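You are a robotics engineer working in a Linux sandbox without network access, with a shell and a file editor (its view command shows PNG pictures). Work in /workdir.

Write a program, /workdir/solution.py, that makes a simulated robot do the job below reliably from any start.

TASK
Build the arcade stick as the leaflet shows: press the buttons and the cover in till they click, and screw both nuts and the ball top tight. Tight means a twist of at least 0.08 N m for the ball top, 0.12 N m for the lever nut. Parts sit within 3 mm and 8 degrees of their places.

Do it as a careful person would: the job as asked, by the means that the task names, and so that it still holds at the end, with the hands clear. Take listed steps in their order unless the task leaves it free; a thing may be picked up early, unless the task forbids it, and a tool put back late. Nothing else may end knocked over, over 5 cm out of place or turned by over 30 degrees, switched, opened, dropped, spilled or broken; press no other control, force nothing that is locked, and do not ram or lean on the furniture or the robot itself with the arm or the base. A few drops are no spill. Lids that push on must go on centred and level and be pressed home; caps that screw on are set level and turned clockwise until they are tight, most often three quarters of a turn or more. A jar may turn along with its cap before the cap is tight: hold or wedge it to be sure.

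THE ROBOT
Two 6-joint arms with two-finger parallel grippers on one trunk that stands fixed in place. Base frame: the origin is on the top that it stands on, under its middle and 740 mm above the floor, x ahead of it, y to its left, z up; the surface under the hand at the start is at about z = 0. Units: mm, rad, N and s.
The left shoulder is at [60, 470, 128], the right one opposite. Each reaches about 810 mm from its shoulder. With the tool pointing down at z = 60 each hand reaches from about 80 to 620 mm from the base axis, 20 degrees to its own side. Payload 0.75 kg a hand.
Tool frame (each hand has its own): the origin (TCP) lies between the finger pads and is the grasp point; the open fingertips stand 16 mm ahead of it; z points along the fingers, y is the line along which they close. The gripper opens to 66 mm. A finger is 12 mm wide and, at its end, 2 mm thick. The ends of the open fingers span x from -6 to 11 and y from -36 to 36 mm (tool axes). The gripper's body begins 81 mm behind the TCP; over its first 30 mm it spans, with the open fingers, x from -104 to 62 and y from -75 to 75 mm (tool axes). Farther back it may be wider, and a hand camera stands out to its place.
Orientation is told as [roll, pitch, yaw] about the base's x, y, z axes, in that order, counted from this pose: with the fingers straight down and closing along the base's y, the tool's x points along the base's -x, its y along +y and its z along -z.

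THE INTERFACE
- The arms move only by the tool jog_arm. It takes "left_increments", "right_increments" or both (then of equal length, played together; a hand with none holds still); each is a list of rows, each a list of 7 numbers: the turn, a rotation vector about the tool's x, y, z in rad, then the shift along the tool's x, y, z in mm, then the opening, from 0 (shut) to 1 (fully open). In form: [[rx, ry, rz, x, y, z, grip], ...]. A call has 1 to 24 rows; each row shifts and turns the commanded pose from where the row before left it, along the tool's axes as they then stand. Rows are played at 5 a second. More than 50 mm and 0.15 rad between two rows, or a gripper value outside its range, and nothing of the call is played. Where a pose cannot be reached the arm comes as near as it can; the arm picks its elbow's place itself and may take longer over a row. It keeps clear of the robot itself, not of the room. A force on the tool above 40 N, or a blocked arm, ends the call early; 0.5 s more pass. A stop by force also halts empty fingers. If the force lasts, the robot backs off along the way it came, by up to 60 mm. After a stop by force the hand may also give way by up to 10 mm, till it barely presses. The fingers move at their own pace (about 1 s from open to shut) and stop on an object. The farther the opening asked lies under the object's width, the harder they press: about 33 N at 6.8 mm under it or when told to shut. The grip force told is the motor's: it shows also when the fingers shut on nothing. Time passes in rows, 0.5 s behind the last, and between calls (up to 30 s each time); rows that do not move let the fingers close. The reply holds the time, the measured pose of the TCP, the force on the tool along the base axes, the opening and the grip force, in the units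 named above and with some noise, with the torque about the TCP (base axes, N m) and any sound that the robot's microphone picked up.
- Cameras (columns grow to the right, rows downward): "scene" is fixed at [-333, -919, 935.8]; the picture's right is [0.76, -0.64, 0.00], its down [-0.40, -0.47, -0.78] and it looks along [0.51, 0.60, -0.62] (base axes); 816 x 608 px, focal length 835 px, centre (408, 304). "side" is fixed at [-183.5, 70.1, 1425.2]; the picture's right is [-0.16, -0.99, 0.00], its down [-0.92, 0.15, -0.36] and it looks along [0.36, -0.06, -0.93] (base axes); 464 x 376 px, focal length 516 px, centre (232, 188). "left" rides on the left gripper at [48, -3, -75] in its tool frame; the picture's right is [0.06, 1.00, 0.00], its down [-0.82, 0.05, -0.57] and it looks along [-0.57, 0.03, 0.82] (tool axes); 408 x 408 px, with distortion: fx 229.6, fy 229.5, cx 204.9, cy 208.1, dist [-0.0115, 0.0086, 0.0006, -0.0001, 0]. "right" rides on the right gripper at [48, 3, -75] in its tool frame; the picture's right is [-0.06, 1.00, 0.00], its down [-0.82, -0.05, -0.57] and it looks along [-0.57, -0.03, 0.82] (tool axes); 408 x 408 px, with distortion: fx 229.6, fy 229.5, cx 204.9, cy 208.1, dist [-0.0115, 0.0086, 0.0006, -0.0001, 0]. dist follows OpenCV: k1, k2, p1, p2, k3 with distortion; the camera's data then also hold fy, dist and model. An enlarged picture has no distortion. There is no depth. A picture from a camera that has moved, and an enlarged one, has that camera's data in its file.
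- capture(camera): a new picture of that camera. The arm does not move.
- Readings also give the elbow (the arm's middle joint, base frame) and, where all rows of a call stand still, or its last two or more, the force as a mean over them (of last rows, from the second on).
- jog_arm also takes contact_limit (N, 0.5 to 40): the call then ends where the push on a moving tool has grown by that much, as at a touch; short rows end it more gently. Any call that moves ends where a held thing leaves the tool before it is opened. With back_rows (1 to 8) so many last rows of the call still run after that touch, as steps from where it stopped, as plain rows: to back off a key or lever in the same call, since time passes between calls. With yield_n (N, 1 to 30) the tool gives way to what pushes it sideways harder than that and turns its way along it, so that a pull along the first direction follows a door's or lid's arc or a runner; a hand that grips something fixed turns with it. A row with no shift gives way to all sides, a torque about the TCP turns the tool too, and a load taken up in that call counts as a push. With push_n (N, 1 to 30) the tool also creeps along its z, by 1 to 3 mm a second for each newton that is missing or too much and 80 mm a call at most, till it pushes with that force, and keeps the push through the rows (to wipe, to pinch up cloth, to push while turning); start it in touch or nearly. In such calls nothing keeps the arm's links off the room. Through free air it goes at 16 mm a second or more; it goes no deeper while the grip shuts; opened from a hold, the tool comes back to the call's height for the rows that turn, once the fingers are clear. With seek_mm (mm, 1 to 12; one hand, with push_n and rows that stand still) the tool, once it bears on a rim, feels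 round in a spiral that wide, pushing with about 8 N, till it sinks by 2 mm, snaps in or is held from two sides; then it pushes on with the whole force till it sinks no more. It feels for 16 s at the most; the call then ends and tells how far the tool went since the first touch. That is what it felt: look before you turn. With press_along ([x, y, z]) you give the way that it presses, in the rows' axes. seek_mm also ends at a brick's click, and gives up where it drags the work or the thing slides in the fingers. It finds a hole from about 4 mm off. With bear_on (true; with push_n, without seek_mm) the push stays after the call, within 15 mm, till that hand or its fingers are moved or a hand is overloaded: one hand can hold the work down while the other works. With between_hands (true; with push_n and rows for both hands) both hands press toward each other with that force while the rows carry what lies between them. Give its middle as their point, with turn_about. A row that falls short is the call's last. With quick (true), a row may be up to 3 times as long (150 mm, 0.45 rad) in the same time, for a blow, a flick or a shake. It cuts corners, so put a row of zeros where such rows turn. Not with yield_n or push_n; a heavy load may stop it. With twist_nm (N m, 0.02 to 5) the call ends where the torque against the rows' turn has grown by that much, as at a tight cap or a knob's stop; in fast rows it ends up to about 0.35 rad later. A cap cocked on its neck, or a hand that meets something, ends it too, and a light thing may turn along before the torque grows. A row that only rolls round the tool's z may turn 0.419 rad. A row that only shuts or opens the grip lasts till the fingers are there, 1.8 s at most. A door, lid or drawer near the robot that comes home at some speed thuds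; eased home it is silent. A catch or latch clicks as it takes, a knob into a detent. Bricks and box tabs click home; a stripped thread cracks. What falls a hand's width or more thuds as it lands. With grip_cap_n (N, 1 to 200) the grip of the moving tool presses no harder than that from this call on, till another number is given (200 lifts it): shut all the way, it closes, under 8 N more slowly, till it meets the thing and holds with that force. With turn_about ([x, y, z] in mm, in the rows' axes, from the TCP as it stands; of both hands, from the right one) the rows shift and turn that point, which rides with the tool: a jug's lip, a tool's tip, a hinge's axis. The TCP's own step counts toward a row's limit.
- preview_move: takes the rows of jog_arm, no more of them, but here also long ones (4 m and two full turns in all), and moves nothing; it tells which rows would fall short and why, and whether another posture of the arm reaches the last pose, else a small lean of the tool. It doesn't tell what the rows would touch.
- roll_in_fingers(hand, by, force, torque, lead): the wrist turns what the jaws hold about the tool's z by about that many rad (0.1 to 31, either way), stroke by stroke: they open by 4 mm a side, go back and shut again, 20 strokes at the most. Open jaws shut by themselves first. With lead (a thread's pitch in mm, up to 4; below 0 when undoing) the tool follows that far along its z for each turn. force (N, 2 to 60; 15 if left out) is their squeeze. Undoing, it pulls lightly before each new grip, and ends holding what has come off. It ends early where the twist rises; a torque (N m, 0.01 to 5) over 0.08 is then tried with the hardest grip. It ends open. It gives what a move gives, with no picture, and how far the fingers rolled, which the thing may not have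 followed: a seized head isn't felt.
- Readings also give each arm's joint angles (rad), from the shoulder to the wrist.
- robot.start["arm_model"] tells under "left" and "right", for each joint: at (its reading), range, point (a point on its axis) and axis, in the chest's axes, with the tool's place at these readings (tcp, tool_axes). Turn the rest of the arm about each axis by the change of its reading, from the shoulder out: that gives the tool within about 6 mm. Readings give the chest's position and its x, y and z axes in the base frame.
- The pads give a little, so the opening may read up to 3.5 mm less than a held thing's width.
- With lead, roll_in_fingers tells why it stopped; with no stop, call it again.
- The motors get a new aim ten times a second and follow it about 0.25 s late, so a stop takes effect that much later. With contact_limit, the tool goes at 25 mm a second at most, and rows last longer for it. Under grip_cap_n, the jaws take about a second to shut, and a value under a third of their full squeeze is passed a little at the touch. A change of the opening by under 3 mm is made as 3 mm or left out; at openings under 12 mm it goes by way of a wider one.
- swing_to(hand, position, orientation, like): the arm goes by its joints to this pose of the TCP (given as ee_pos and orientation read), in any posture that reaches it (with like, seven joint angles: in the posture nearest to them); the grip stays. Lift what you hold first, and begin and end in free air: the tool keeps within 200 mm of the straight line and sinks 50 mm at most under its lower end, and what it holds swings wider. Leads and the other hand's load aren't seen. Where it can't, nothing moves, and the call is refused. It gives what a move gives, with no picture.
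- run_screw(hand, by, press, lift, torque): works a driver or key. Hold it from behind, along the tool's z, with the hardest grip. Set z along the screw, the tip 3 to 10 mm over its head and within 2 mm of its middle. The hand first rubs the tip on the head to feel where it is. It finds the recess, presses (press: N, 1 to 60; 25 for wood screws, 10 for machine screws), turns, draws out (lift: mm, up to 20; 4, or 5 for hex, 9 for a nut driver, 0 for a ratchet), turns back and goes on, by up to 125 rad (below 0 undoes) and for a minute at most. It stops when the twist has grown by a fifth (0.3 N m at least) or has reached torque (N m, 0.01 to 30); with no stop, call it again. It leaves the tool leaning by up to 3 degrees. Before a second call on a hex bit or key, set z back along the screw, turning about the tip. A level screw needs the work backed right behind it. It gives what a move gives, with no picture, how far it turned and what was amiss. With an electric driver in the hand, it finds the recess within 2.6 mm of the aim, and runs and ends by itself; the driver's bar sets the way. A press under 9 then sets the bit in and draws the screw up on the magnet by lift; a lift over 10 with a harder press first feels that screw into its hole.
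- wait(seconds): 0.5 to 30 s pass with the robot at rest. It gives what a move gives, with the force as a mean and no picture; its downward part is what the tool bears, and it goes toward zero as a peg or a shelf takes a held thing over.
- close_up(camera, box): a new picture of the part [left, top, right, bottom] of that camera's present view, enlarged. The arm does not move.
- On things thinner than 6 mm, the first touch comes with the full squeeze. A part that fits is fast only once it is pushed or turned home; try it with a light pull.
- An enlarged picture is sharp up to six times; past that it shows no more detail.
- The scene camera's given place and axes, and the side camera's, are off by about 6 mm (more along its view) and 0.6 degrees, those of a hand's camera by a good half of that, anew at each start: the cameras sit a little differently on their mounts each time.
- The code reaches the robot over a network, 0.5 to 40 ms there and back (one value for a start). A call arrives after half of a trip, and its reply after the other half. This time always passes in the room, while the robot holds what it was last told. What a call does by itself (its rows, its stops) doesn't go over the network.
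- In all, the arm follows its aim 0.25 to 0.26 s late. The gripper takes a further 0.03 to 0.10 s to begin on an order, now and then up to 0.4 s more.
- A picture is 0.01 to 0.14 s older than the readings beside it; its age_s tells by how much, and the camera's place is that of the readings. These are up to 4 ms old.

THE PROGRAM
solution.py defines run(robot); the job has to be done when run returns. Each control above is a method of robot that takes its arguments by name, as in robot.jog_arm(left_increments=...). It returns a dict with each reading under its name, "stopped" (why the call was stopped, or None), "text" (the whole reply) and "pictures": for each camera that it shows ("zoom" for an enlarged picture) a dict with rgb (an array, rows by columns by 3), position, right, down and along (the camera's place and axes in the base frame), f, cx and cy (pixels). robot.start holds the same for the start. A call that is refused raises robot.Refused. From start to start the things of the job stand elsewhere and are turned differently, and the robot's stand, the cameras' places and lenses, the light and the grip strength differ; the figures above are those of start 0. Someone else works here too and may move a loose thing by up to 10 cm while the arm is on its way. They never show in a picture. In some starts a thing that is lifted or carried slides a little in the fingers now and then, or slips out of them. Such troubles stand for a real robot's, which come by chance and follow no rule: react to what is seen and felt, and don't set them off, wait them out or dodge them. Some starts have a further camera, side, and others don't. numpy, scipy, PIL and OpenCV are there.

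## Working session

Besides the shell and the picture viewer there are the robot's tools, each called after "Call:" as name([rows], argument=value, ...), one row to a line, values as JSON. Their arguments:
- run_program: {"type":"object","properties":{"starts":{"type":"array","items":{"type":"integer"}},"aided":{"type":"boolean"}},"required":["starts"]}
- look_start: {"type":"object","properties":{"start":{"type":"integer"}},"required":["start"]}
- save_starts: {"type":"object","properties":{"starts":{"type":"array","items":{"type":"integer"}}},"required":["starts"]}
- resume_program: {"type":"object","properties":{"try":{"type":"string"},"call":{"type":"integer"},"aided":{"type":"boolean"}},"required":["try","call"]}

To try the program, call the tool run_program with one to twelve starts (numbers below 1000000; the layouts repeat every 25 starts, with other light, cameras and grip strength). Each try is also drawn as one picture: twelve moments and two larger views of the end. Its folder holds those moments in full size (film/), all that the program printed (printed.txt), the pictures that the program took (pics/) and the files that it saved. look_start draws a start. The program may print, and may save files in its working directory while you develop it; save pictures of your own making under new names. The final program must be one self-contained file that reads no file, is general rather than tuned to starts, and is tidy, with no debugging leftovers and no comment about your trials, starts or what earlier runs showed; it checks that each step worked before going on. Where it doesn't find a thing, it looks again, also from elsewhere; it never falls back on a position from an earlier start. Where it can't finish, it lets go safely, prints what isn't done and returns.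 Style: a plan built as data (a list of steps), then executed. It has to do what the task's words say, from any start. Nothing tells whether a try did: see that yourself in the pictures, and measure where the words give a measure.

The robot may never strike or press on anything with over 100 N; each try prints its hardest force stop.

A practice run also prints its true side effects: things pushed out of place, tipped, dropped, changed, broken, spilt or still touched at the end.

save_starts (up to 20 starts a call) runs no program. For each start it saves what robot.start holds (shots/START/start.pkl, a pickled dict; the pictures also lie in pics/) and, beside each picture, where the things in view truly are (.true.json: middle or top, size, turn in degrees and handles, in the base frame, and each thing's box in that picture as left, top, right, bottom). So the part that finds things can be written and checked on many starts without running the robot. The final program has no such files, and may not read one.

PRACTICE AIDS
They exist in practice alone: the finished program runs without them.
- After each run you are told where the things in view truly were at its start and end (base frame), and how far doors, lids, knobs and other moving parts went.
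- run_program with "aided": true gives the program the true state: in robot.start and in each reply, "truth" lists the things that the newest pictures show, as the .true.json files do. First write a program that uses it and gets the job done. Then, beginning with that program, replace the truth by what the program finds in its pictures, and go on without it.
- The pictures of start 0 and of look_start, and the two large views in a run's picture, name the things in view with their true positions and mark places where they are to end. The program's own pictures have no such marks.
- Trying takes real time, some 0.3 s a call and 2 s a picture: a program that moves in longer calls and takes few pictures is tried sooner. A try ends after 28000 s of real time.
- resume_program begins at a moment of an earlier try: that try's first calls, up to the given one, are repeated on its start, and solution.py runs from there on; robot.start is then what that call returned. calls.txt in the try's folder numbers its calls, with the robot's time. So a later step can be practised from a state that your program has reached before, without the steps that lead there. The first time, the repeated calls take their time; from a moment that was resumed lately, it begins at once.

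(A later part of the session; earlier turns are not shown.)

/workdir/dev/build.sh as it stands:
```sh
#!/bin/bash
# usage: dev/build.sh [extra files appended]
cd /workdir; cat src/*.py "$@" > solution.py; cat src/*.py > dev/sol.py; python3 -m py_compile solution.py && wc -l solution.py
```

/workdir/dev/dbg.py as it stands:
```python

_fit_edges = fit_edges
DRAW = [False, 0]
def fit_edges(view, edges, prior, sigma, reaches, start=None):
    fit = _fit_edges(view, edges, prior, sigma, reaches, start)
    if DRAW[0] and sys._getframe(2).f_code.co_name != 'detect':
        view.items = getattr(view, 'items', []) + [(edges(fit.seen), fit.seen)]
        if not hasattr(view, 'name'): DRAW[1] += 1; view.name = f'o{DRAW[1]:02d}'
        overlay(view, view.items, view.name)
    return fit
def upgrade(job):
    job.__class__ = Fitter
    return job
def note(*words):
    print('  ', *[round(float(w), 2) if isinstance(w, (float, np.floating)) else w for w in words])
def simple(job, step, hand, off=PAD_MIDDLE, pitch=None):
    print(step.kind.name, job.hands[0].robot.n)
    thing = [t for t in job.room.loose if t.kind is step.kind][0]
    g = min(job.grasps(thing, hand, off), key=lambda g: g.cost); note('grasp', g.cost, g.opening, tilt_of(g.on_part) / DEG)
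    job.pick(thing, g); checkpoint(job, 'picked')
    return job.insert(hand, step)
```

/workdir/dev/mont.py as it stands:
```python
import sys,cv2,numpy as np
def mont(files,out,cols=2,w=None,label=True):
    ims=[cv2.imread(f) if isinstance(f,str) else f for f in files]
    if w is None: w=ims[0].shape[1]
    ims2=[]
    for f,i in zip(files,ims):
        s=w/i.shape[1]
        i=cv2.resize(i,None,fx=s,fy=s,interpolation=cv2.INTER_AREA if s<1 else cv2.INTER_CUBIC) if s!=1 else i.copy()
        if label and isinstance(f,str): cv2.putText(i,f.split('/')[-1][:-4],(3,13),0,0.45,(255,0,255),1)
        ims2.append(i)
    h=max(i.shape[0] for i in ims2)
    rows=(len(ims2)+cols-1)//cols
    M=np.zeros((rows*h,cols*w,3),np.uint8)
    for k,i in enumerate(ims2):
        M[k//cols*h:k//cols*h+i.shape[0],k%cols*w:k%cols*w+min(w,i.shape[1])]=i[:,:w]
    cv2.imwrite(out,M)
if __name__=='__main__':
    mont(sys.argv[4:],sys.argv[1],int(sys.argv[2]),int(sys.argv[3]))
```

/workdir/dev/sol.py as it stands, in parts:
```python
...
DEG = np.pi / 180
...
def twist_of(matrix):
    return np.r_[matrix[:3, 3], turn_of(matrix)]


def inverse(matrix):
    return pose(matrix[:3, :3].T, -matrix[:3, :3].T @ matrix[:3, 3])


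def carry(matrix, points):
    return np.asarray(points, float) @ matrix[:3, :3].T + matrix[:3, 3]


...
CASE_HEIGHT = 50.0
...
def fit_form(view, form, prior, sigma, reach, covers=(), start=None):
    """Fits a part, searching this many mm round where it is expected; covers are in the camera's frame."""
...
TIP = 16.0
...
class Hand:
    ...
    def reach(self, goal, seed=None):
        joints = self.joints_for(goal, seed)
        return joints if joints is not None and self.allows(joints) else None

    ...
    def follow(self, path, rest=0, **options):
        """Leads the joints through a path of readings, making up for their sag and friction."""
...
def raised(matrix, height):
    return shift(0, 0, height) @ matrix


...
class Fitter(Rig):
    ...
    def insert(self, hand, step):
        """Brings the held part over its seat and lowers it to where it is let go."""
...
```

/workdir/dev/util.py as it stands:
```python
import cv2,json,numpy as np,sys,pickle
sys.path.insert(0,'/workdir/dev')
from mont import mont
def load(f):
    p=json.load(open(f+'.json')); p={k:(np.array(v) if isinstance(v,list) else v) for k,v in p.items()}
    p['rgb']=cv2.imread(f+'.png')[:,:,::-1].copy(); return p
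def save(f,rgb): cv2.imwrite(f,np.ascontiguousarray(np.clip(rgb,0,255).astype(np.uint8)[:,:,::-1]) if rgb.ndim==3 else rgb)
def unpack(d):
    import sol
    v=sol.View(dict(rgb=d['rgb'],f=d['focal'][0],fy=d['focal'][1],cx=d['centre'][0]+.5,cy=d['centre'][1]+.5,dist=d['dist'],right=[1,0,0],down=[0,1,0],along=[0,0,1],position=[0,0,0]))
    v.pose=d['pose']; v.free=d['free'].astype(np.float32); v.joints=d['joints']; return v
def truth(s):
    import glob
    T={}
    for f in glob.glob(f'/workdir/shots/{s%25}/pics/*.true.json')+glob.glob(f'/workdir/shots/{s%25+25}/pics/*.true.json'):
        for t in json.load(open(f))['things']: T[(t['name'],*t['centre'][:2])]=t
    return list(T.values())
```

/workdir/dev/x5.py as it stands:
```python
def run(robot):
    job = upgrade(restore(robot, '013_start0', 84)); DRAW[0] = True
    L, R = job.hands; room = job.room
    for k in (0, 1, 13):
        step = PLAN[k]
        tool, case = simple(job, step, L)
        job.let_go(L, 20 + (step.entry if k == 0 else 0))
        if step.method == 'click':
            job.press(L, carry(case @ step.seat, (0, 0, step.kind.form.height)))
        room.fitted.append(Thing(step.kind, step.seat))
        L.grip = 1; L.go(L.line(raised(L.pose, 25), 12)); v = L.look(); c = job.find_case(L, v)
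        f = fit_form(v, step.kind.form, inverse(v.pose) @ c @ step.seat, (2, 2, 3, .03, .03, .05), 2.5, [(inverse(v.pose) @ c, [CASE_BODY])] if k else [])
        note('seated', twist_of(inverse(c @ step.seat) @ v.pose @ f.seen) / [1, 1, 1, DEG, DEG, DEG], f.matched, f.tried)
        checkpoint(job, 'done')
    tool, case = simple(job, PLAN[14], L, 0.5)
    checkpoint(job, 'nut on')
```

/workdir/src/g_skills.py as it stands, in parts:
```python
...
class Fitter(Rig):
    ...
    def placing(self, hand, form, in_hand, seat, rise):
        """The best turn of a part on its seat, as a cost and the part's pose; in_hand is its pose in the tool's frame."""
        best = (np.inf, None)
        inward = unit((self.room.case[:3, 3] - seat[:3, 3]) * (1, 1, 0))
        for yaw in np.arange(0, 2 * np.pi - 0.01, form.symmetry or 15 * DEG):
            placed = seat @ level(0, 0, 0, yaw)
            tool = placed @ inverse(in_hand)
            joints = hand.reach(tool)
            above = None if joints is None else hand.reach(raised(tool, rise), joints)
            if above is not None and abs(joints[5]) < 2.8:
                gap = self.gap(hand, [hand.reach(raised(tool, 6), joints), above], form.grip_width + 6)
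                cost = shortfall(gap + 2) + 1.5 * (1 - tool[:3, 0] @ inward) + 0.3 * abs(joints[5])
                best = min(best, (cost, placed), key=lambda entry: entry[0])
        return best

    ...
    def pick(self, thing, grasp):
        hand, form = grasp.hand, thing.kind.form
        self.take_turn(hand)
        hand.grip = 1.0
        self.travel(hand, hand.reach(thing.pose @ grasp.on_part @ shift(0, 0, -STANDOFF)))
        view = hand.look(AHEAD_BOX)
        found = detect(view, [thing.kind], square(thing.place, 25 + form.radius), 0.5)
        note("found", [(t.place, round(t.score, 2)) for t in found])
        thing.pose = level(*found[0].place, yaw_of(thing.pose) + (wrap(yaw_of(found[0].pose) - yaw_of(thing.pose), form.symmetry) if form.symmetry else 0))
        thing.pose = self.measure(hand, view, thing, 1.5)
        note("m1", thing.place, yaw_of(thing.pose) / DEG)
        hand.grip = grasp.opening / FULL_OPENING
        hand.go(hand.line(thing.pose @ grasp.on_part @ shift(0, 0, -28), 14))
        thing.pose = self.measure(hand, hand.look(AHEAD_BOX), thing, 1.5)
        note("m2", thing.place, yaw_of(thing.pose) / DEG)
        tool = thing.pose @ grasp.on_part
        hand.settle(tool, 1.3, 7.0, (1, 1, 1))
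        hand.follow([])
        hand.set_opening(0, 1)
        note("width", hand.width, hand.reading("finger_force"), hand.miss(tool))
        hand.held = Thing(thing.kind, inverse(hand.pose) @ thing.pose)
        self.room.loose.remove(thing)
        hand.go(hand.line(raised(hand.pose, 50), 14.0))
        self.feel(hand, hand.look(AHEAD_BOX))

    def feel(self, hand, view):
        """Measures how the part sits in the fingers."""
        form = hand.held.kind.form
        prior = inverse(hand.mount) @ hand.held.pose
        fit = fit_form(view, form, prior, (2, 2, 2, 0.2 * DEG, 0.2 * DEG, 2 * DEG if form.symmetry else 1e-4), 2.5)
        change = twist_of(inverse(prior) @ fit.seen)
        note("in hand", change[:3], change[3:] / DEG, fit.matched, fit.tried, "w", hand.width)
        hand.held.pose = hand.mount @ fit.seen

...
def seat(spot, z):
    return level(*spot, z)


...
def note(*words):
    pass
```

View /workdir/v/a.png

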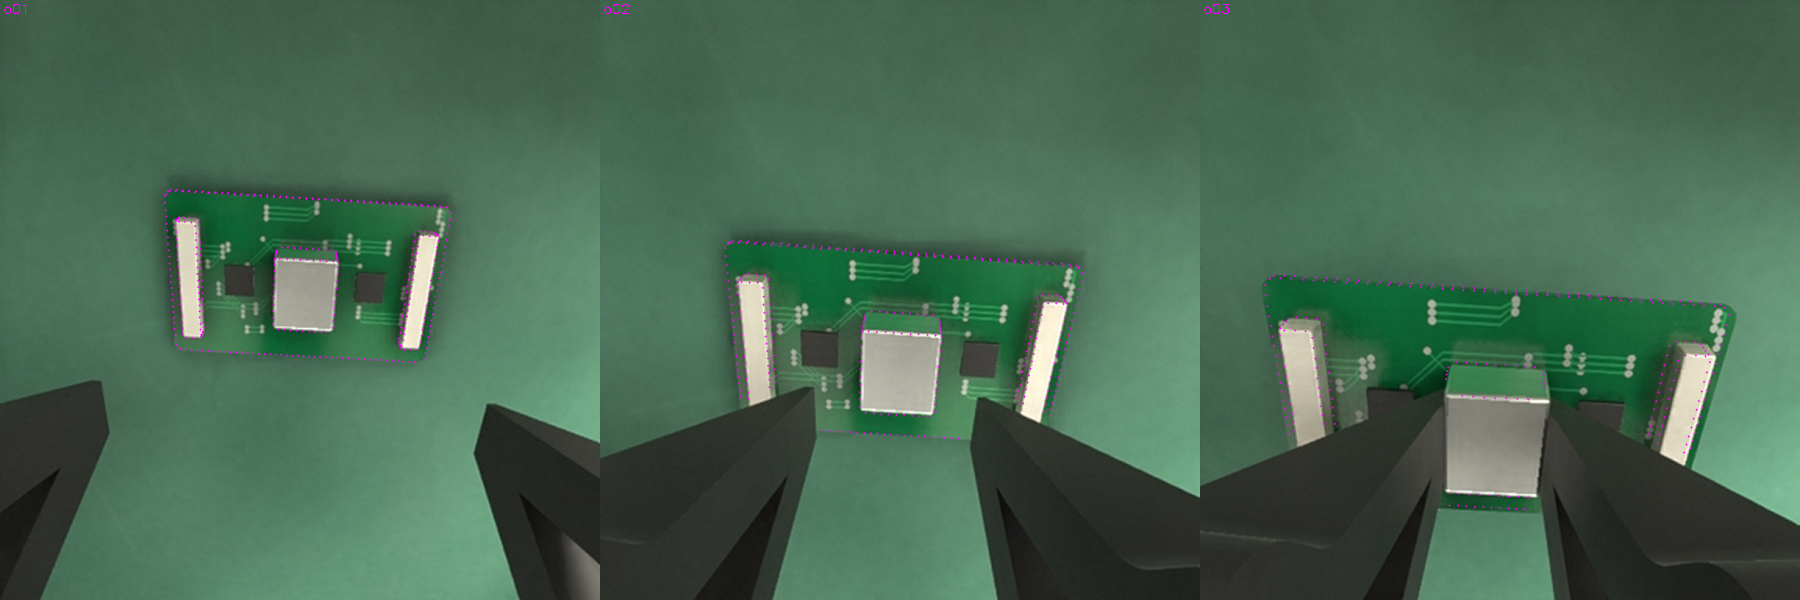

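```bash
cd /workdir; python3 - <<'E'
s=open('src/g_skills.py').read()
s=s.replace("        hand.follow([])\n","")
s=s.replace("gap = self.gap(hand, [hand.reach(raised(tool, 6), joints), above], form.grip_width + 6)",
"""low = max(6.0, CASE_HEIGHT + 3 - carry(tool, (0, 0, TIP))[2]) if seat[2, 3] > 20 else 0.0
                gap = self.gap(hand, [joints + low / rise * (above - joints), above], form.grip_width + 6)""")
s=s.replace('''        fit = fit_form(view, form, prior, (2, 2, 2, 0.2 * DEG, 0.2 * DEG, 2 * DEG if form.symmetry else 1e-4), 2.5)
''','''        fit, tipped = (fit_form(view, form, prior, (2, 2, 2, lean, lean, 2 * DEG if form.symmetry else 1e-4), 2.5)
                       for lean in (0.1 * DEG, 4 * DEG))
        change = twist_of(inverse(prior) @ tipped.seen)
        note("tipped ", change[:3], change[3:] / DEG, tipped.matched, tipped.tried)
        if tipped.share > 1.15 * fit.share:
            fit = tipped
''')
open('src/g_skills.py','w').write(s)
E
dev/build.sh dev/harness.py dev/dbg.py dev/x5.py
```

```text
1466 solution.py
```

Call:
resume_program(try="013_start0", call=84)

```text
start 0: the program ran to its end; ended at 271 s after 95 calls; force stops 0; side effects: stick nut is still touched; picture: runs/020_start0/film.png
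truly, at the start (base frame, mm): arcade stick case middle [252.0, -15.0, 29.0], turned -89.0 degrees; lever unit middle [278.0, 341.0, 39.0], turned -19.0 degrees; shaft sleeve middle [131.0, 324.0, 16.0], turned 77.0 degrees; dust disc middle [397.0, 357.0, 9.0], turned 13.0 degrees; encoder board middle [589.0, 285.0, 7.0], turned 24.0 degrees; large push button middle [284.0, -310.0, 17.0], turned -90.0 degrees; large push button middle [424.0, 29.0, 13.0], turned -159.0 degrees; large push button middle [233.0, -511.0, 13.0], turned -64.0 degrees; large push button middle [442.0, -487.0, 13.0], turned -73.0 degrees; large push button middle [270.0, -382.0, 17.0], turned -151.0 degrees; large push button middle [346.0, -310.0, 17.0], turned -90.0 degrees; large push button middle [411.0, -180.0, 13.0], turned -135.0 degrees; large push button middle [423.0, -329.0, 17.0], turned 91.0 degrees; small push button middle [124.0, -200.0, 13.0], turned 149.0 degrees; small push button middle [284.0, -248.0, 17.0], turned -90.0 degrees; small push button middle [211.0, -312.0, 17.0], turned -130.0 degrees
truly, at the end (base frame, mm): arcade stick case middle [252.0, -15.0, 29.0], turned -89.0 degrees; lever unit middle [225.0, 77.0, 58.0], turned 91.0 degrees; shaft sleeve middle [131.0, 324.0, 16.0], turned 77.0 degrees; dust disc middle [397.0, 357.0, 9.0], turned 13.0 degrees; encoder board middle [313.0, 68.0, 34.0], turned -89.0 degrees; large push button middle [284.0, -310.0, 17.0], turned -90.0 degrees; large push button middle [424.0, 29.0, 13.0], turned -159.0 degrees; large push button middle [233.0, -511.0, 13.0], turned -64.0 degrees; large push button middle [442.0, -487.0, 13.0], turned -73.0 degrees; large push button middle [270.0, -382.0, 17.0],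 turned -151.0 degrees; large push button middle [346.0, -310.0, 17.0], turned -90.0 degrees; large push button middle [411.0, -180.0, 13.0], turned -135.0 degrees; large push button middle [423.0, -329.0, 17.0], turned 91.0 degrees; small push button middle [124.0, -200.0, 13.0], turned 149.0 degrees; small push button middle [284.0, -248.0, 17.0], turned -90.0 degrees; small push button middle [211.0, -312.0, 17.0], turned -130.0 degrees
   m1 [274.29 224.24   4.38] 151.08
   m2 [274.89 223.6    2.6 ] 151.14
   width 48.7 32.9 [ 0.19  0.39 -0.07]
   tipped  [ 0.03 -0.53  0.53] [ 3.67  1.51 -0.57] 108 117
   in hand [ 0.26 -0.96 -0.7 ] [-0.    0.02 -0.12] 110 119 w 48.7
[ck 117] picked
   tipped  [0.26 0.24 1.99] [-1.57 -0.27  0.07] 100 116
   in hand [0.25 0.32 2.09] [-0.    0.    0.06] 106 117 w 48.7
   case [ 0.31 -0.54  0.09] [-0.06  0.05 -0.16] 86 106
   case [ 0.49 -0.43 -0.51] [0.03 0.1  0.14] 92 110
   off [ 0.45 -0.42  3.9 ]
   down 3.5 [-0.17 -0.57  4.04] [0.3, 0.8, 11.0]
   push 12 [-0.72  0.62  0.41] [4.7, -7.1, 18.2] True
   case [ 0.29 -0.35  0.99] [-0.09  0.05  0.04] 197 262
   seated [ 1.    0.08  3.58  0.06 -1.19 -0.05] 144 169
[ck 134] done
lever unit 134
   grasp 0.49 21 0.0
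   found [(array([273.52, 341.16,   1.96]), 0.72)]
   m1 [273.36 341.03   2.14] 161.05
   m2 [273.16 341.24   3.52] 161.44
   width 8.1 33.7 [-0.91  0.45 -1.06]
   tipped  [-0.55  0.04 -0.03] [ 0.3   1.26 -0.11] 138 236
   in hand [-0.49 -0.05 -0.07] [-0.01 -0.03  0.14] 147 236 w 8.1
[ck 143] picked
   tipped  [ 0.15  0.02 -0.06] [ 0.15 -0.66 -0.24] 132 236
   in hand [0.09 0.01 0.01] [ 0.03 -0.03 -0.01] 130 236 w 8.1
   case [-0.02 -0.52 -0.34] [ 0.04 -0.01 -0.  ] 128 185
   case [ 0.16 -0.2  -0.21] [-0.01  0.02 -0.01] 141 168
   off [1.28 0.78 4.69]
   case [ 0.24 -0.29 -0.49] [-0.    0.03 -0.01] 138 165
   off [0.75 0.6  1.53]
   case [-0.03 -0.58 -0.52] [ 0.01  0.02 -0.  ] 132 161
   off [-0.28  1.01  1.76]
   case [-0.02 -0.41 -0.44] [ 0.01  0.03 -0.01] 132 162
   off [-0.19  0.71  1.63]
   down 20 [-0.06  0.27 19.66] [0.5, -0.8, 1.3]
   down 0 [ 0.58 -0.14  0.37] [0.0, -0.1, 2.0]
   case [-0.12 -0.58 -0.22] [ 0.05 -0.01 -0.02] 181 255
   seated [ 0.82  0.76  0.33 -0.1  -1.68  0.13] 213 297
[ck 161] done
nut 161
   grasp 1.05 32 0.0
   found [(array([351.31, 202.99,   0.03]), 0.9)]
   m1 [351.93 202.34  -3.78] 0.0
   m2 [351.81 202.19  -0.7 ] 0.0
   width 17.7 32.9 [0.73 0.19 1.08]
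   tipped  [ 2.27 -1.06 -1.51] [-0.2  0.  -0. ] 86 106
   in hand [ 2.31 -1.05 -1.55] [ 0.  0. -0.] 85 105 w 17.7
[ck 170] picked
   tipped  [ 0.06 -0.05 -0.15] [ 0.01  0.21 -0.  ] 86 106
   in hand [ 0.11 -0.05 -0.17] [0. 0. 0.] 86 106 w 17.7
   case [ 0.02 -0.2  -0.24] [0.01 0.02 0.07] 152 202
   case [-0.09 -0.65  0.  ] [-0.   -0.04 -0.07] 130 156
   off [ 0.68 -0.78  4.07]
   case [-0.02 -0.66 -0.03] [-0.02 -0.01  0.04] 117 155
   off [0.29 0.02 3.18]
   down 4 [-0.13  1.46  0.59] [-0.8, 3.0, -0.3]
[ck 179] nut on
```

```bash
cd /workdir/runs/020_start0; head -24 printed.txt; ls o*.png | wc -l; python3 ../../dev/mont.py ../../v/a.png 5 400 o0[4-9].png o1[0-9].png; python3 ../../dev/mont.py ../../v/b.png 4 500 o2[0-9].png o3*.png
```

```text
encoder board 84
   grasp 1.87 28 0.0
   found [(array([585.46, 288.52,   1.26]), 0.9)]
   m1 [585.46 288.52   1.28] 24.46
   m2 [585.24 288.56   0.89] 24.5
   width 14.8 32.9 [-0.21  0.97 -0.64]
   tipped  [-0.29 -0.14 -2.62] [2.73 1.58 0.36] 141 271
   in hand [-0.29 -0.14 -2.62] [2.73 1.58 0.36] 141 271 w 14.8
[ck 96] picked
   tipped  [ 0.35  0.24 -2.01] [ 0.34 -1.4  -0.49] 208 277
   in hand [ 0.41  0.32 -2.34] [ 0.02 -0.02 -0.18] 184 276 w 14.8
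   case [-0.19 -0.34 -0.14] [-0.02  0.06 -0.1 ] 171 203
   case [ 0.23 -0.05  0.01] [-0.04 -0.02  0.03] 89 123
   off [ 0.17 -0.4   4.16]
   down 16.5 [-0.16  0.1  15.73] [0.4, -1.1, 1.5]
   down 0 [ 0.17 -0.07  1.31] [0.6, -0.5, 5.6]
   case [-0.16 -0.58  0.51] [-0.04  0.05 -0.12] 267 299
   seated [-0.18  0.4   2.05 -0.48 -1.04 -0.18] 213 393
[ck 109] done
cover 109
   grasp 1.21 62 0.0
   found [(array([274.28, 224.05,   3.96]), 0.98)]
   m1 [274.29 224.24   4.38] 151.08
   m2 [274.89 223.6    2.6 ] 151.14
31
```

View /workdir/v/a.png

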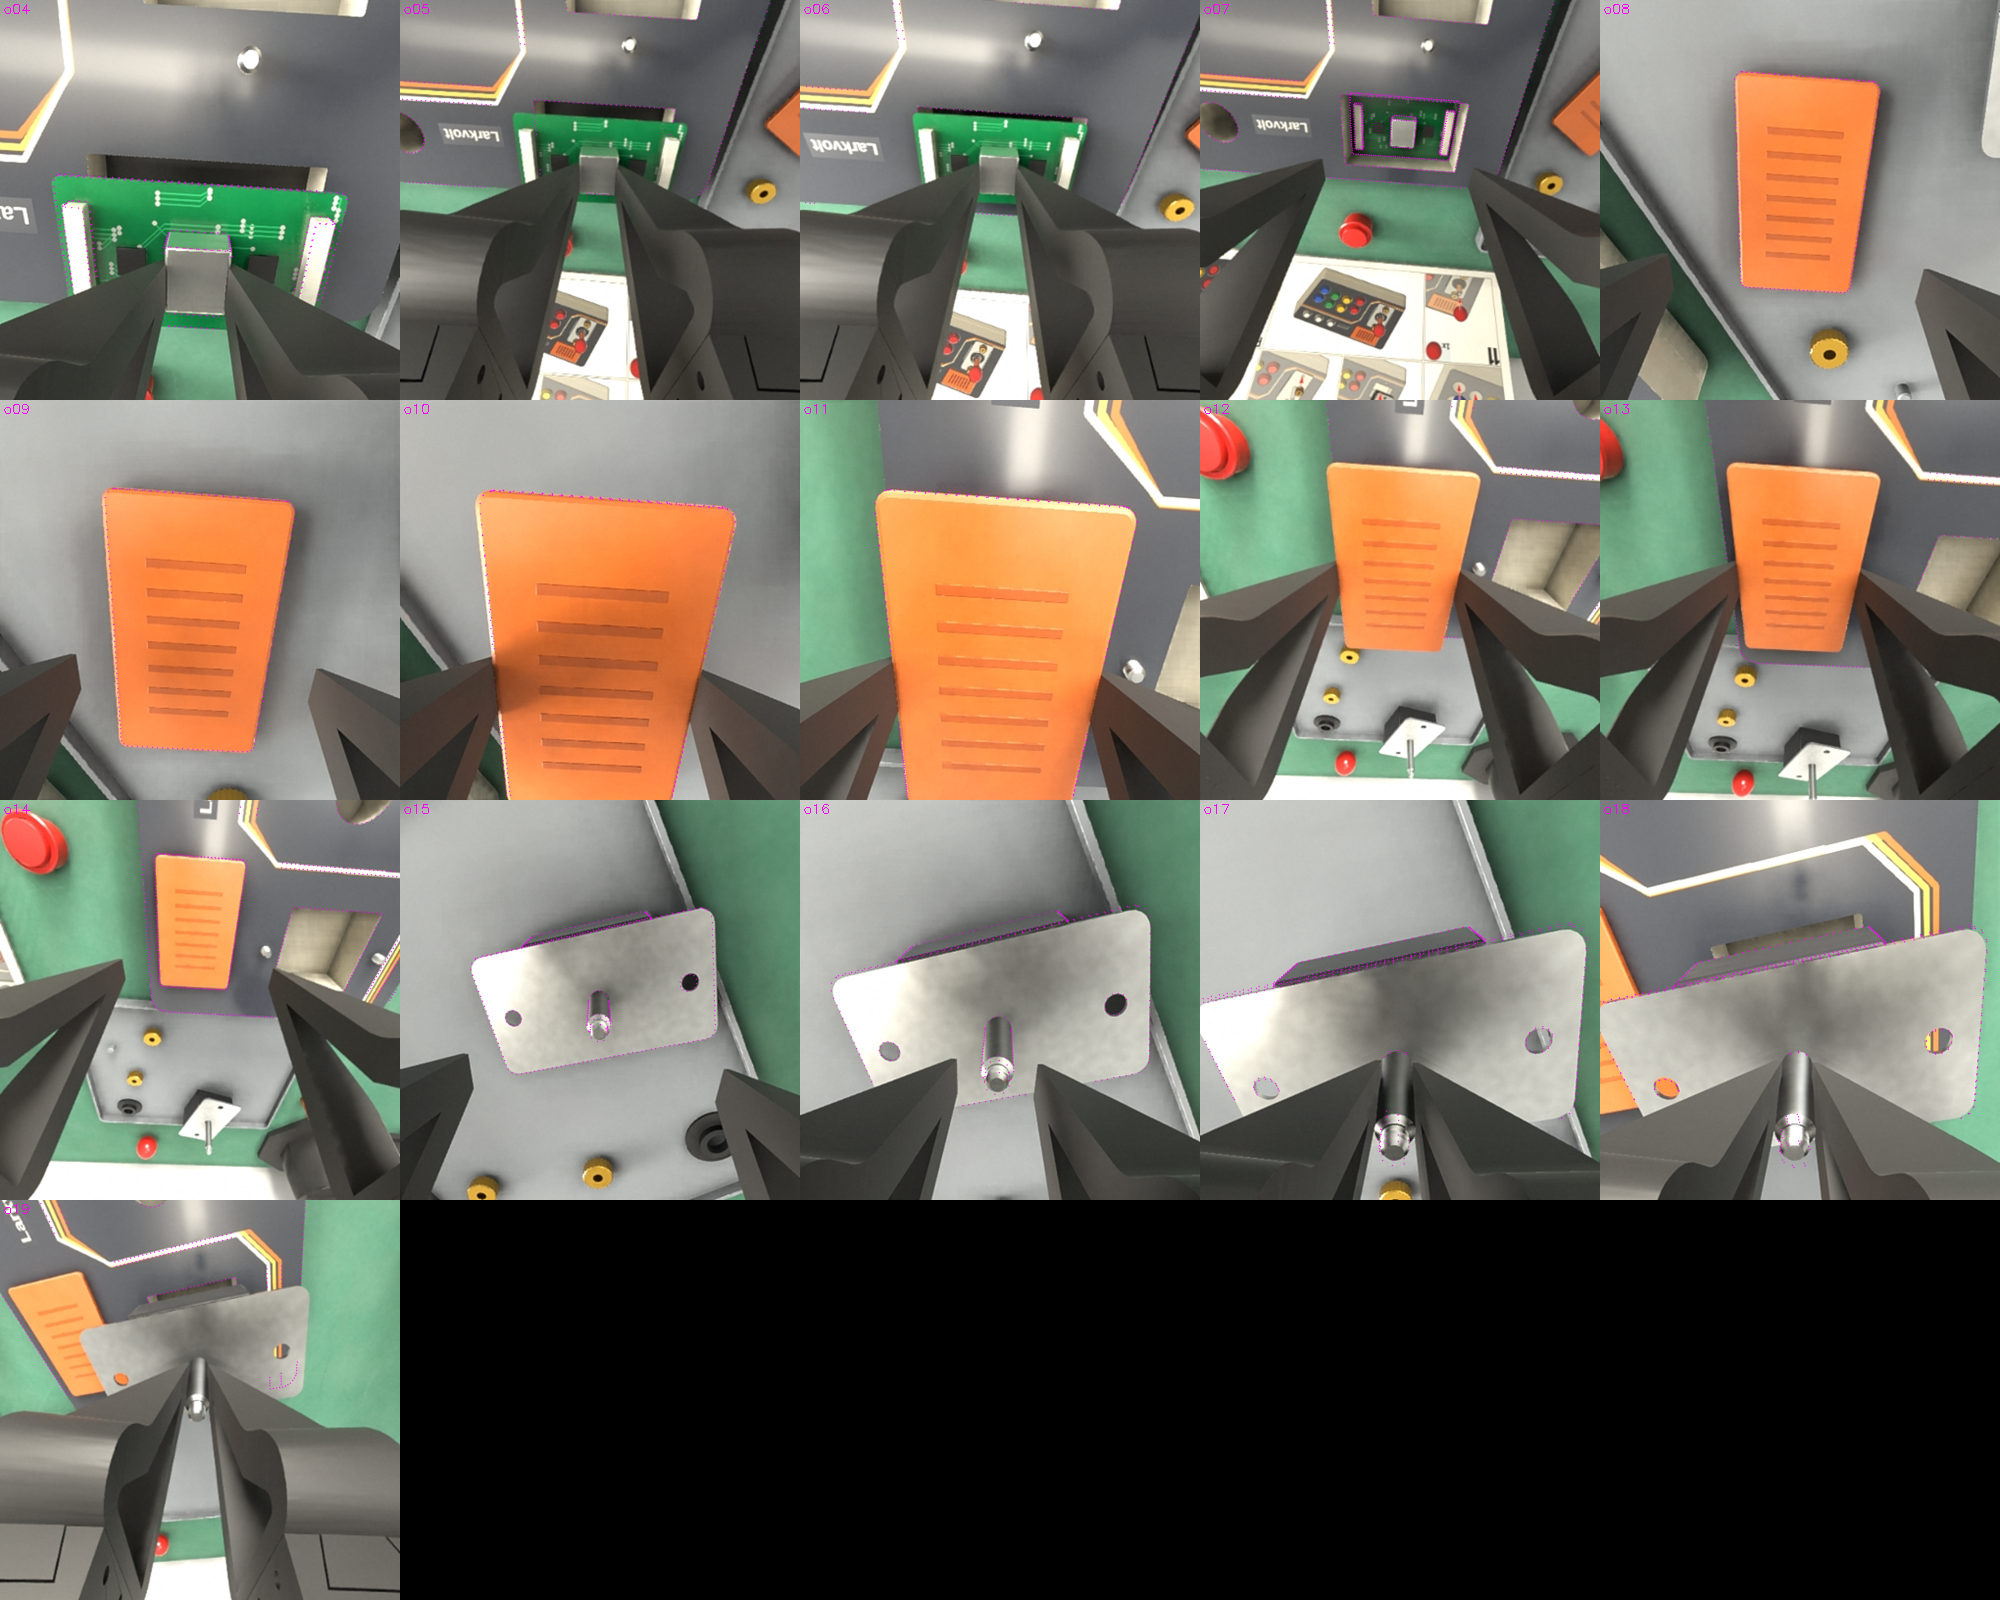

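View /workdir/v/b.png

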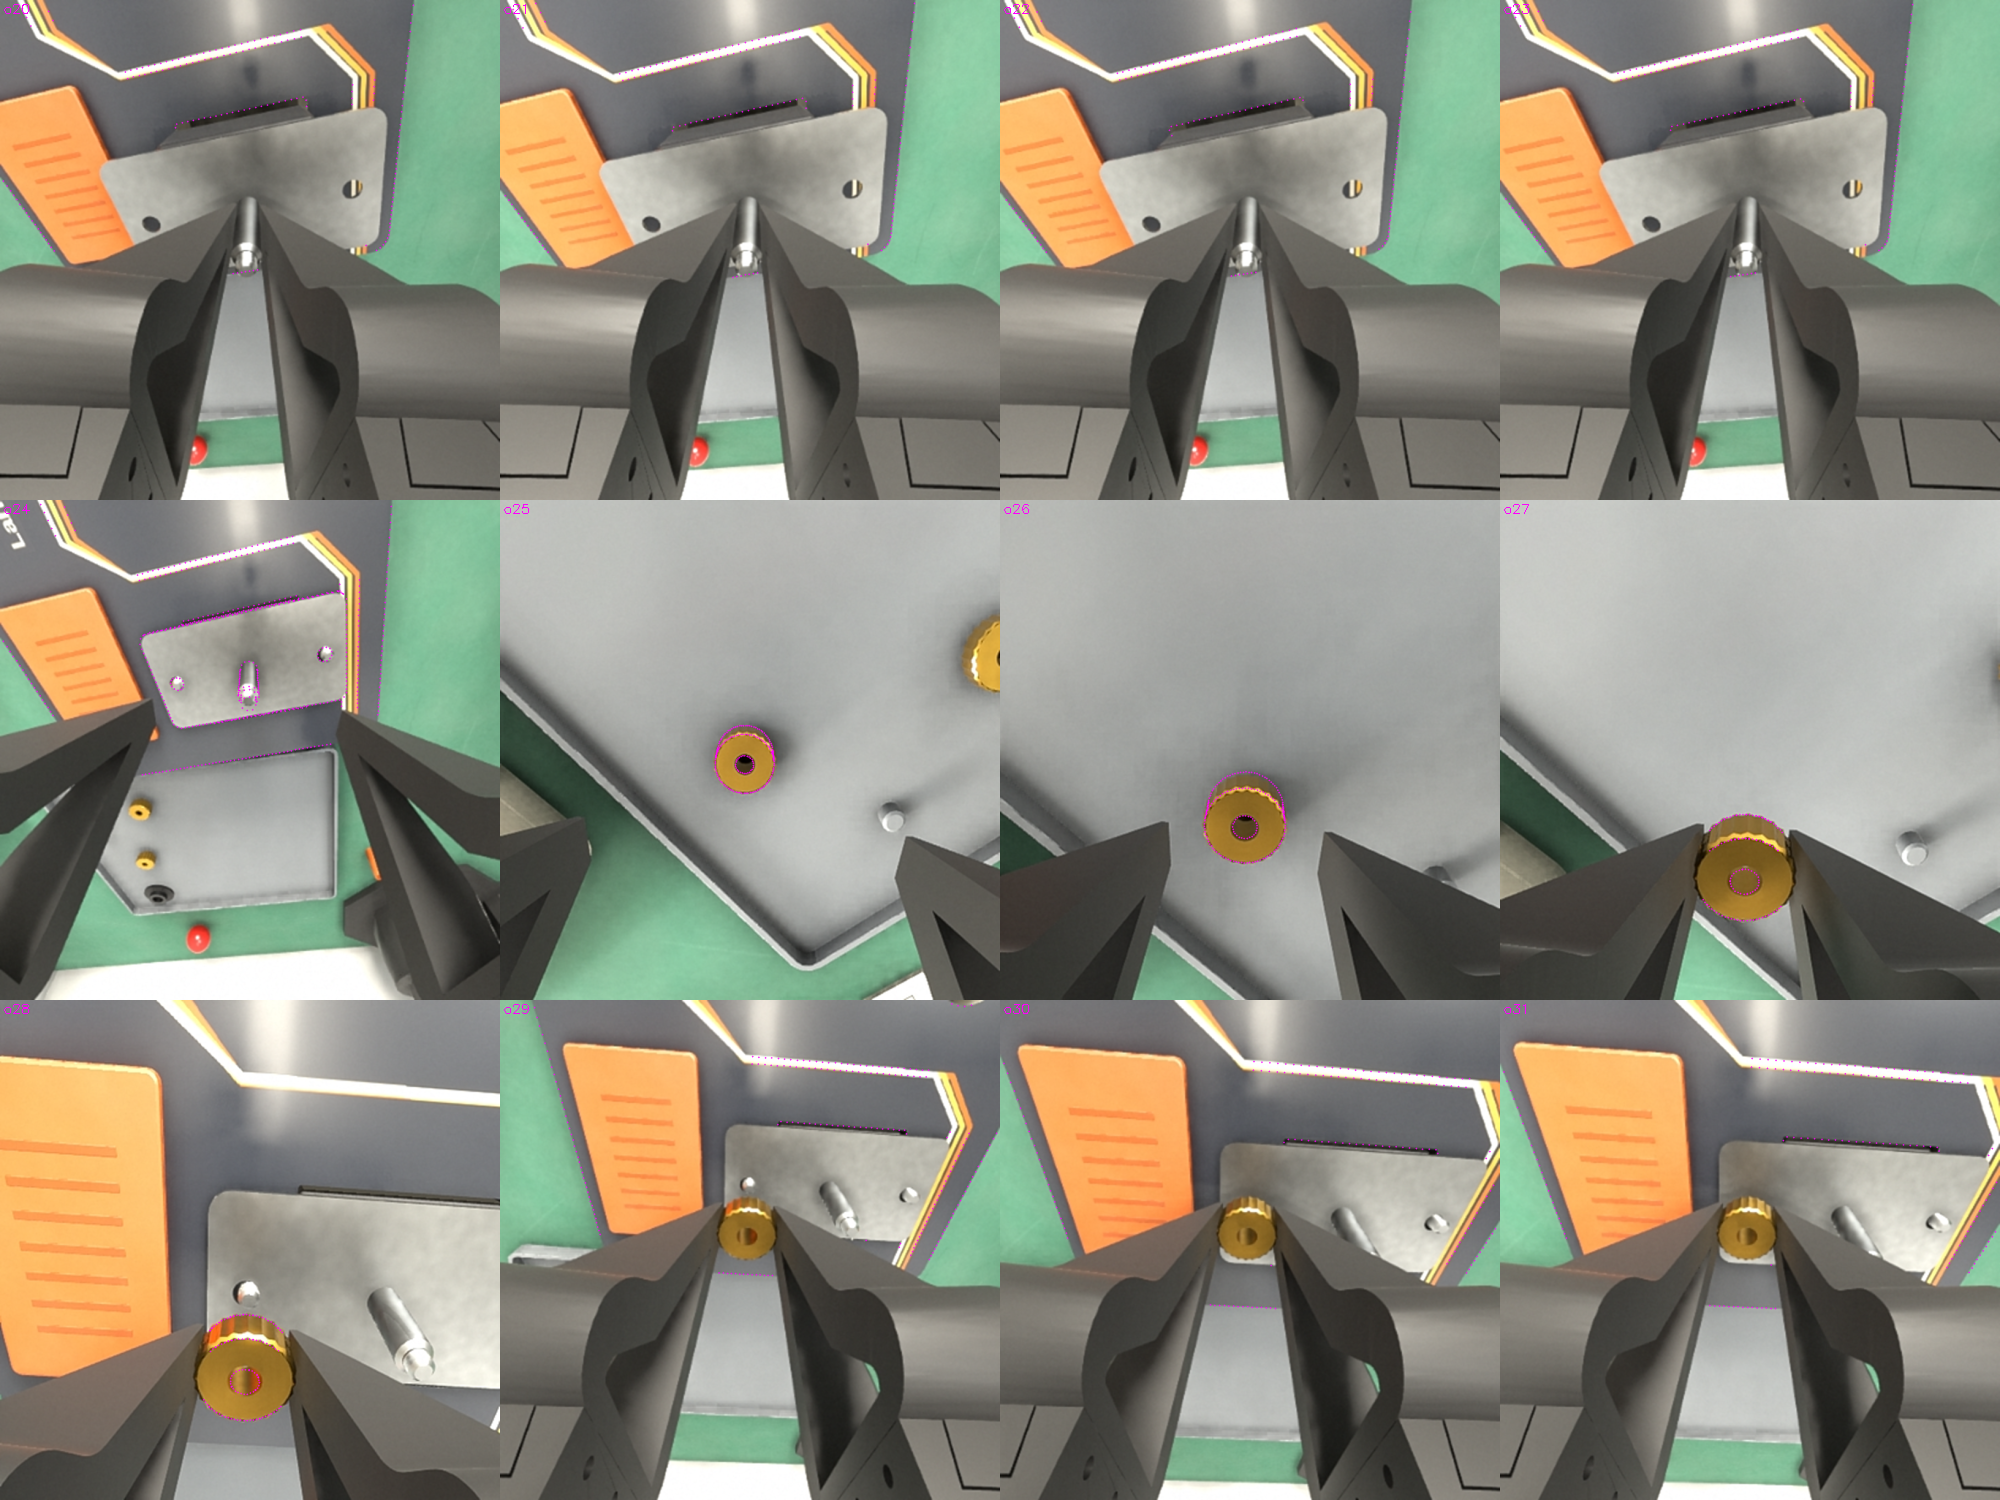

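```bash
cd /workdir; cd runs/020_start0; python3 - <<'E'
import cv2,numpy as np,sys
sys.path.insert(0,'/workdir/dev')
from mont import mont
def crop(f,x,y,r): return cv2.imread(f)[y-r:y+r,x-r:x+r]
mont([crop('o25.png',400,425,75),crop('o26.png',400,520,90),crop('o27.png',400,600,110),crop('o04.png',670,460,130),crop('o11.png',600,260,130),crop('o18.png',400,640,130)],'/workdir/v/a.png',3,560)
E
```

```text
(no output)
```

View /workdir/v/a.png

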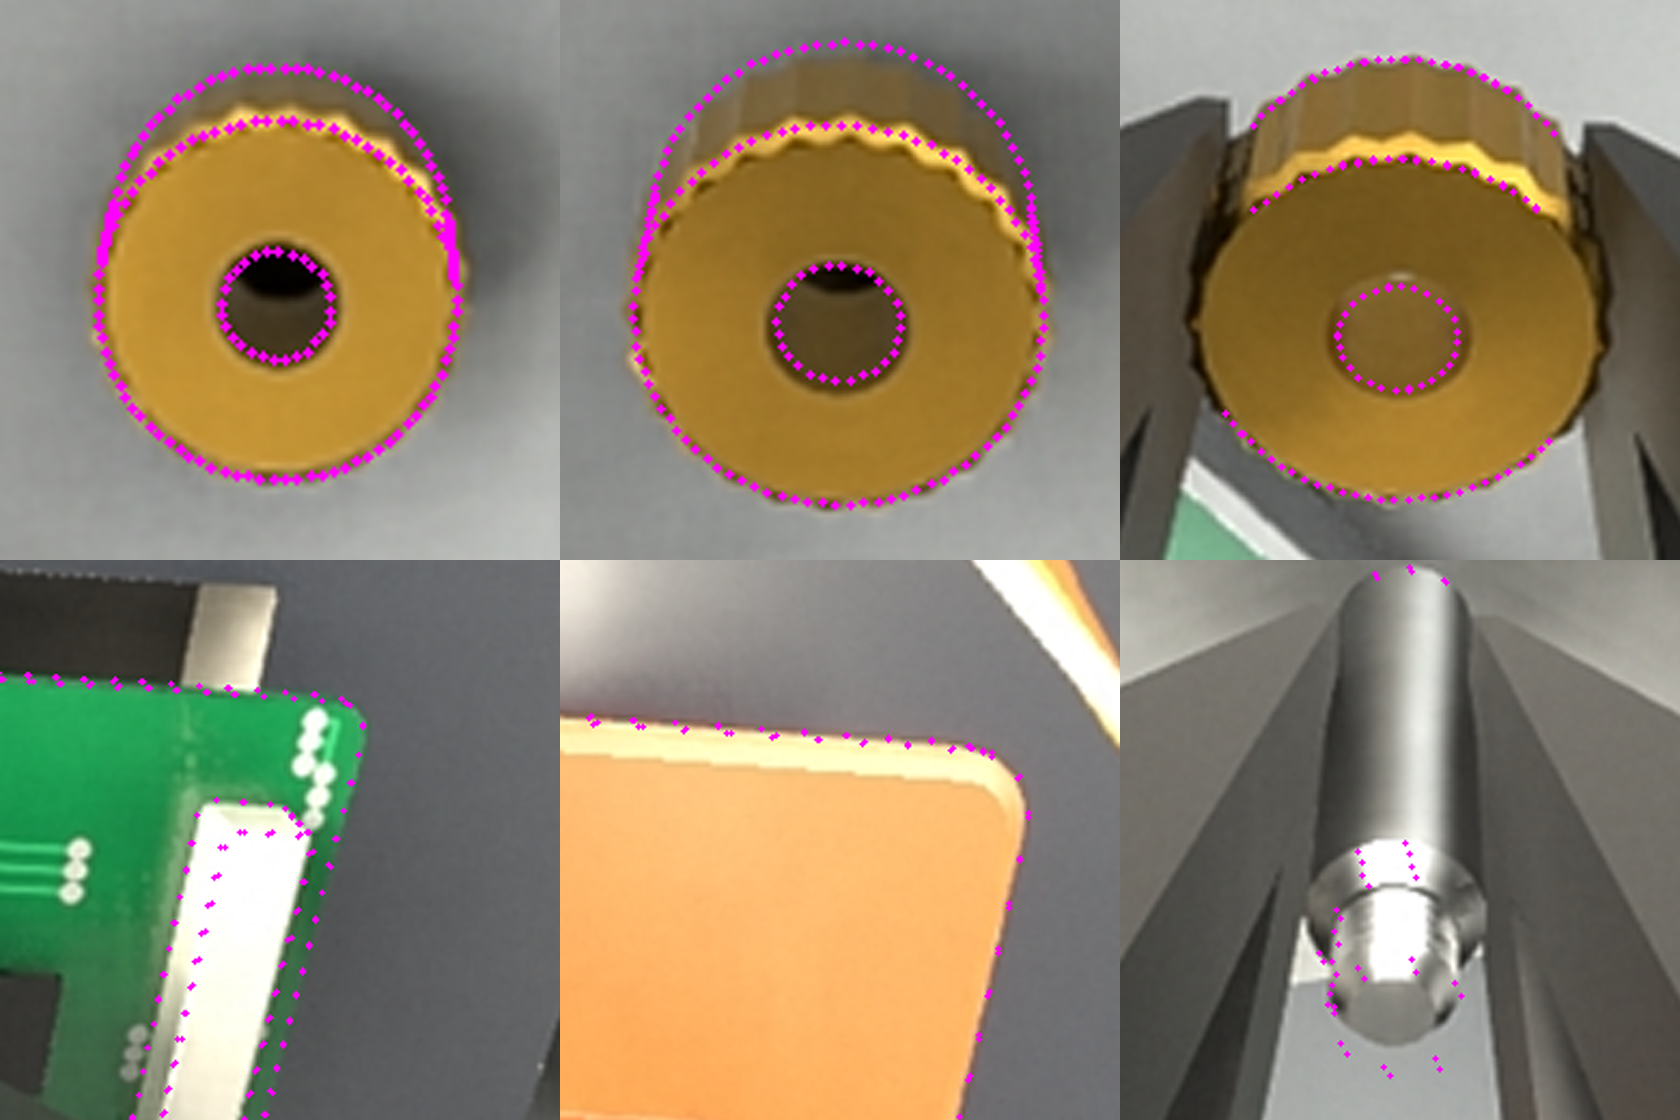

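```bash
cd /workdir; cat dev/g1.py | head -64; python3 - <<'E'
import sys; sys.path.insert(0,'dev')
from util import *
G=pickle.load(open('runs/009_start3/geo.pkl','rb'))
ims=[G[k][i]['rgb'][:,:,::-1].copy() for k,i in (('nut',1),('sleeve',1),('disc',1),('large',1),('small',1),('cover',2),('board',2),('lever',1),('stud',1),('ball',1))]
mont(ims,'v/a.png',5)
E
```

```text
from util import *
from sol import *
from scipy.spatial import cKDTree
np.set_printoptions(precision=2,suppress=True,linewidth=170)
G=pickle.load(open('runs/009_start3/geo.pkl','rb'))
D=pickle.load(open('runs/008_start3/survey.pkl','rb')); C=D['case']
def ring(d,z,x=0,y=0): return cylinder(d,z,z,x,y)
def cp(p): return (*carry(C,p),yaw_of(C)/DEG)
M={
'nut':((516,347.5,0,0),dict(d=20.5,h=10,hole=7),lambda d,h,hole:([cylinder(d,0,h)],[ring(hole,h)])),
'sleeve':((521,398,0,0),dict(d=12,h=32,hole=9),lambda d,h,hole:([cylinder(d,0,h)],[ring(hole,h)])),
'peg':((405,233,4,0),dict(d=8,h=11),lambda d,h:([cylinder(d,0,h)],[])),
'large':((504,-398,0,0),dict(b=30,z0=1.5,f=34,z1=16.5,z2=19.5,p=25,h=24.5),lambda b,z0,f,z1,z2,p,h:([cylinder(b,z0,z1),cylinder(f,z1,z2),cylinder(p,z2+.5,h)],[])),
'small':((415,-276,4,0),dict(b=23.5,z0=1.5,f=27,z1=18,z2=21.5,p=18,h=26),lambda b,z0,f,z1,z2,p,h:([cylinder(b,z0,z1),cylinder(f,z1,z2),cylinder(p,z2+.5,h)],[])),
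'disc':((288,358,4,0),dict(d=35,t=2,b=20,h=9,hole=13),lambda d,t,b,h,hole:([cylinder(d,0,t),cylinder(b,t,h)],[ring(hole,h)])),
'ball':((225,313,4,0),dict(r=17.5,z=16),lambda r,z:([Sphere(r,z)],[])),
'board':((290,232,4,-90),dict(a=74,b=42,t=1.6,c=16,d=16,h=14,e=5,f=30,g=7,x=31),lambda a,b,t,c,d,h,e,f,g,x:([Prism(a,b,0,t,2),Prism(c,d,t,h,.5),Prism(e,f,t,g,.1,x),Prism(e,f,t,g,.1,-x)],[])),
'cover':((215,232,4,-90),dict(a=82,b=50,z=6,h=9,c=75,d=43),lambda a,b,z,h,c,d:([Prism(a,b,z,h,3),Prism(c,d,0,z,1)],[])),
'lever':((217,442,0,-90),dict(a=56,z=28,b=56,c=102,t=30,s=9,u=62,v=6,h=69,hole=7,y=40),lambda a,z,b,c,t,s,u,v,h,hole,y:([Prism(a,a,0,z,1),Prism(b,c,z,t,5),cylinder(s,t,u),cylinder(v,u,h)],[ring(hole,t,0,y),ring(hole,t,0,-y)])),
'stud':(cp((-92,14,0)),dict(d=6,h=10),lambda d,h:([cylinder(d,0,h)],[])),
'pocket':(cp((-92,-26,0)),dict(a=58,b=58,z=30),lambda a,b,z:([],[Prism(a,b,0,0,.01),Prism(a,b,-z,-z,.01)])),
'bpocket':(cp((-82,62,0)),dict(a=76,b=44,z=24),lambda a,b,z:([],[Prism(a,b,0,0,.01),Prism(a,b,-z,-z,.01)])),
'hole':(cp((-6,-17,0)),dict(a=30.4,z=24),lambda a,z:([],[ring(a,0),ring(a,-z)])),
}
def rows_of(model,seen,step,vis):
    solids,marks=model; eye=inverse(seen)[:3,3]
    r=np.vstack([s.edges(eye,step) for s in solids+marks])
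    if vis and solids: r=r[~hidden(solids,eye,r[:,:3])]
    if vis and not solids:
        p=r[:,:3]; q=p+(eye-p)*(-p[:,2:]/(eye[2]-p[:,2:])); q[:,2]=0; r=r[(marks[0].distance(q)<.01)|(p[:,2]>-.1)]
    return r
def proj(v,seen,r):
    px=v.pixels(carry(seen,r[:,:3])); a=unit(v.pixels(carry(seen,r[:,:3]+.1*r[:,3:6]))-px); return px,np.c_[-a[:,1],a[:,0]]
ims=[]
for name in sys.argv[1:]:
    p0,par,fn=M[name]; V=[unpack(d) for d in G[name]]; n=len(par); x0=np.r_[list(par.values()),0,0,0,np.zeros(3*len(V))]; x=x0.copy()
    sig=np.r_[[3]*n,4,4,2,[.5]*(3*len(V))]
    def seen(x,i): return inverse(V[i].pose)@shift(*x[n+3+3*i:n+6+3*i])@level(p0[0]+x[n],p0[1]+x[n+1],p0[2],(p0[3]+x[n+2])*DEG)
    for it,mm in enumerate((3,3,2,1.5,1,.7,.5,.4,.3)):
        obs=[]
        for i,v in enumerate(V):
            S=seen(x,i); k=v.focal[0]/S[2,3]; r=rows_of(fn(*x[:n]),S,4/k,1); r=r[v.shows(carry(S,r[:,:3]))]; px,nn=proj(v,S,r)
            off,tr=find_edges(v,px,nn,np.zeros((len(r),3)),mm*k); g=px+off[:,None]*nn
            obs.append((r[:,:3],g,tr,k,inverse(twist(np.zeros(6)))))
        xr=x.copy()
        def f(x):
            R=[]
            for i,v in enumerate(V):
                p,g,tr,k,_=obs[i]; S=seen(x,i); r=rows_of(fn(*x[:n]),S,.4,0); j=cKDTree(r[:,:3]).query(p)[1]; px,nn=proj(v,S,r[j])
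                e=((px-g)*nn).sum(1)/k; R.append(np.sqrt(tr)*e/np.sqrt(1+(e/(mm/2))**2)/(mm/2)/2)
            return np.r_[np.hstack(R),(x-x0)/sig*np.where(np.arange(len(x))<n,30 if it<2 else 1,1)]
        def jac(x):
            f0=f(x); return np.stack([(f(x+.03*e)-f0)/.03 for e in np.eye(len(x))],1)
        for _ in range(3): x=x-np.linalg.lstsq(jac(x),f(x),rcond=None)[0]
    print(name,{k:round(float(a),2) for k,a in zip(par,x)},x[n:n+3],x[n+3:])
    for i,v in list(enumerate(V))[-3:]:
        im=v.rgb[:,:,::-1].copy(); S=seen(x,i)
        for p in v.pixels(carry(S,rows_of(fn(*x[:n]),S,5*S[2,3]/v.focal[0],1)[:,:3])): cv2.circle(im,(int(p[0]+.5),int(p[1]+.5)),1,(255,0,255),-1)
        ims.append(im)
mont(ims,'v/a.png',6,300)
```

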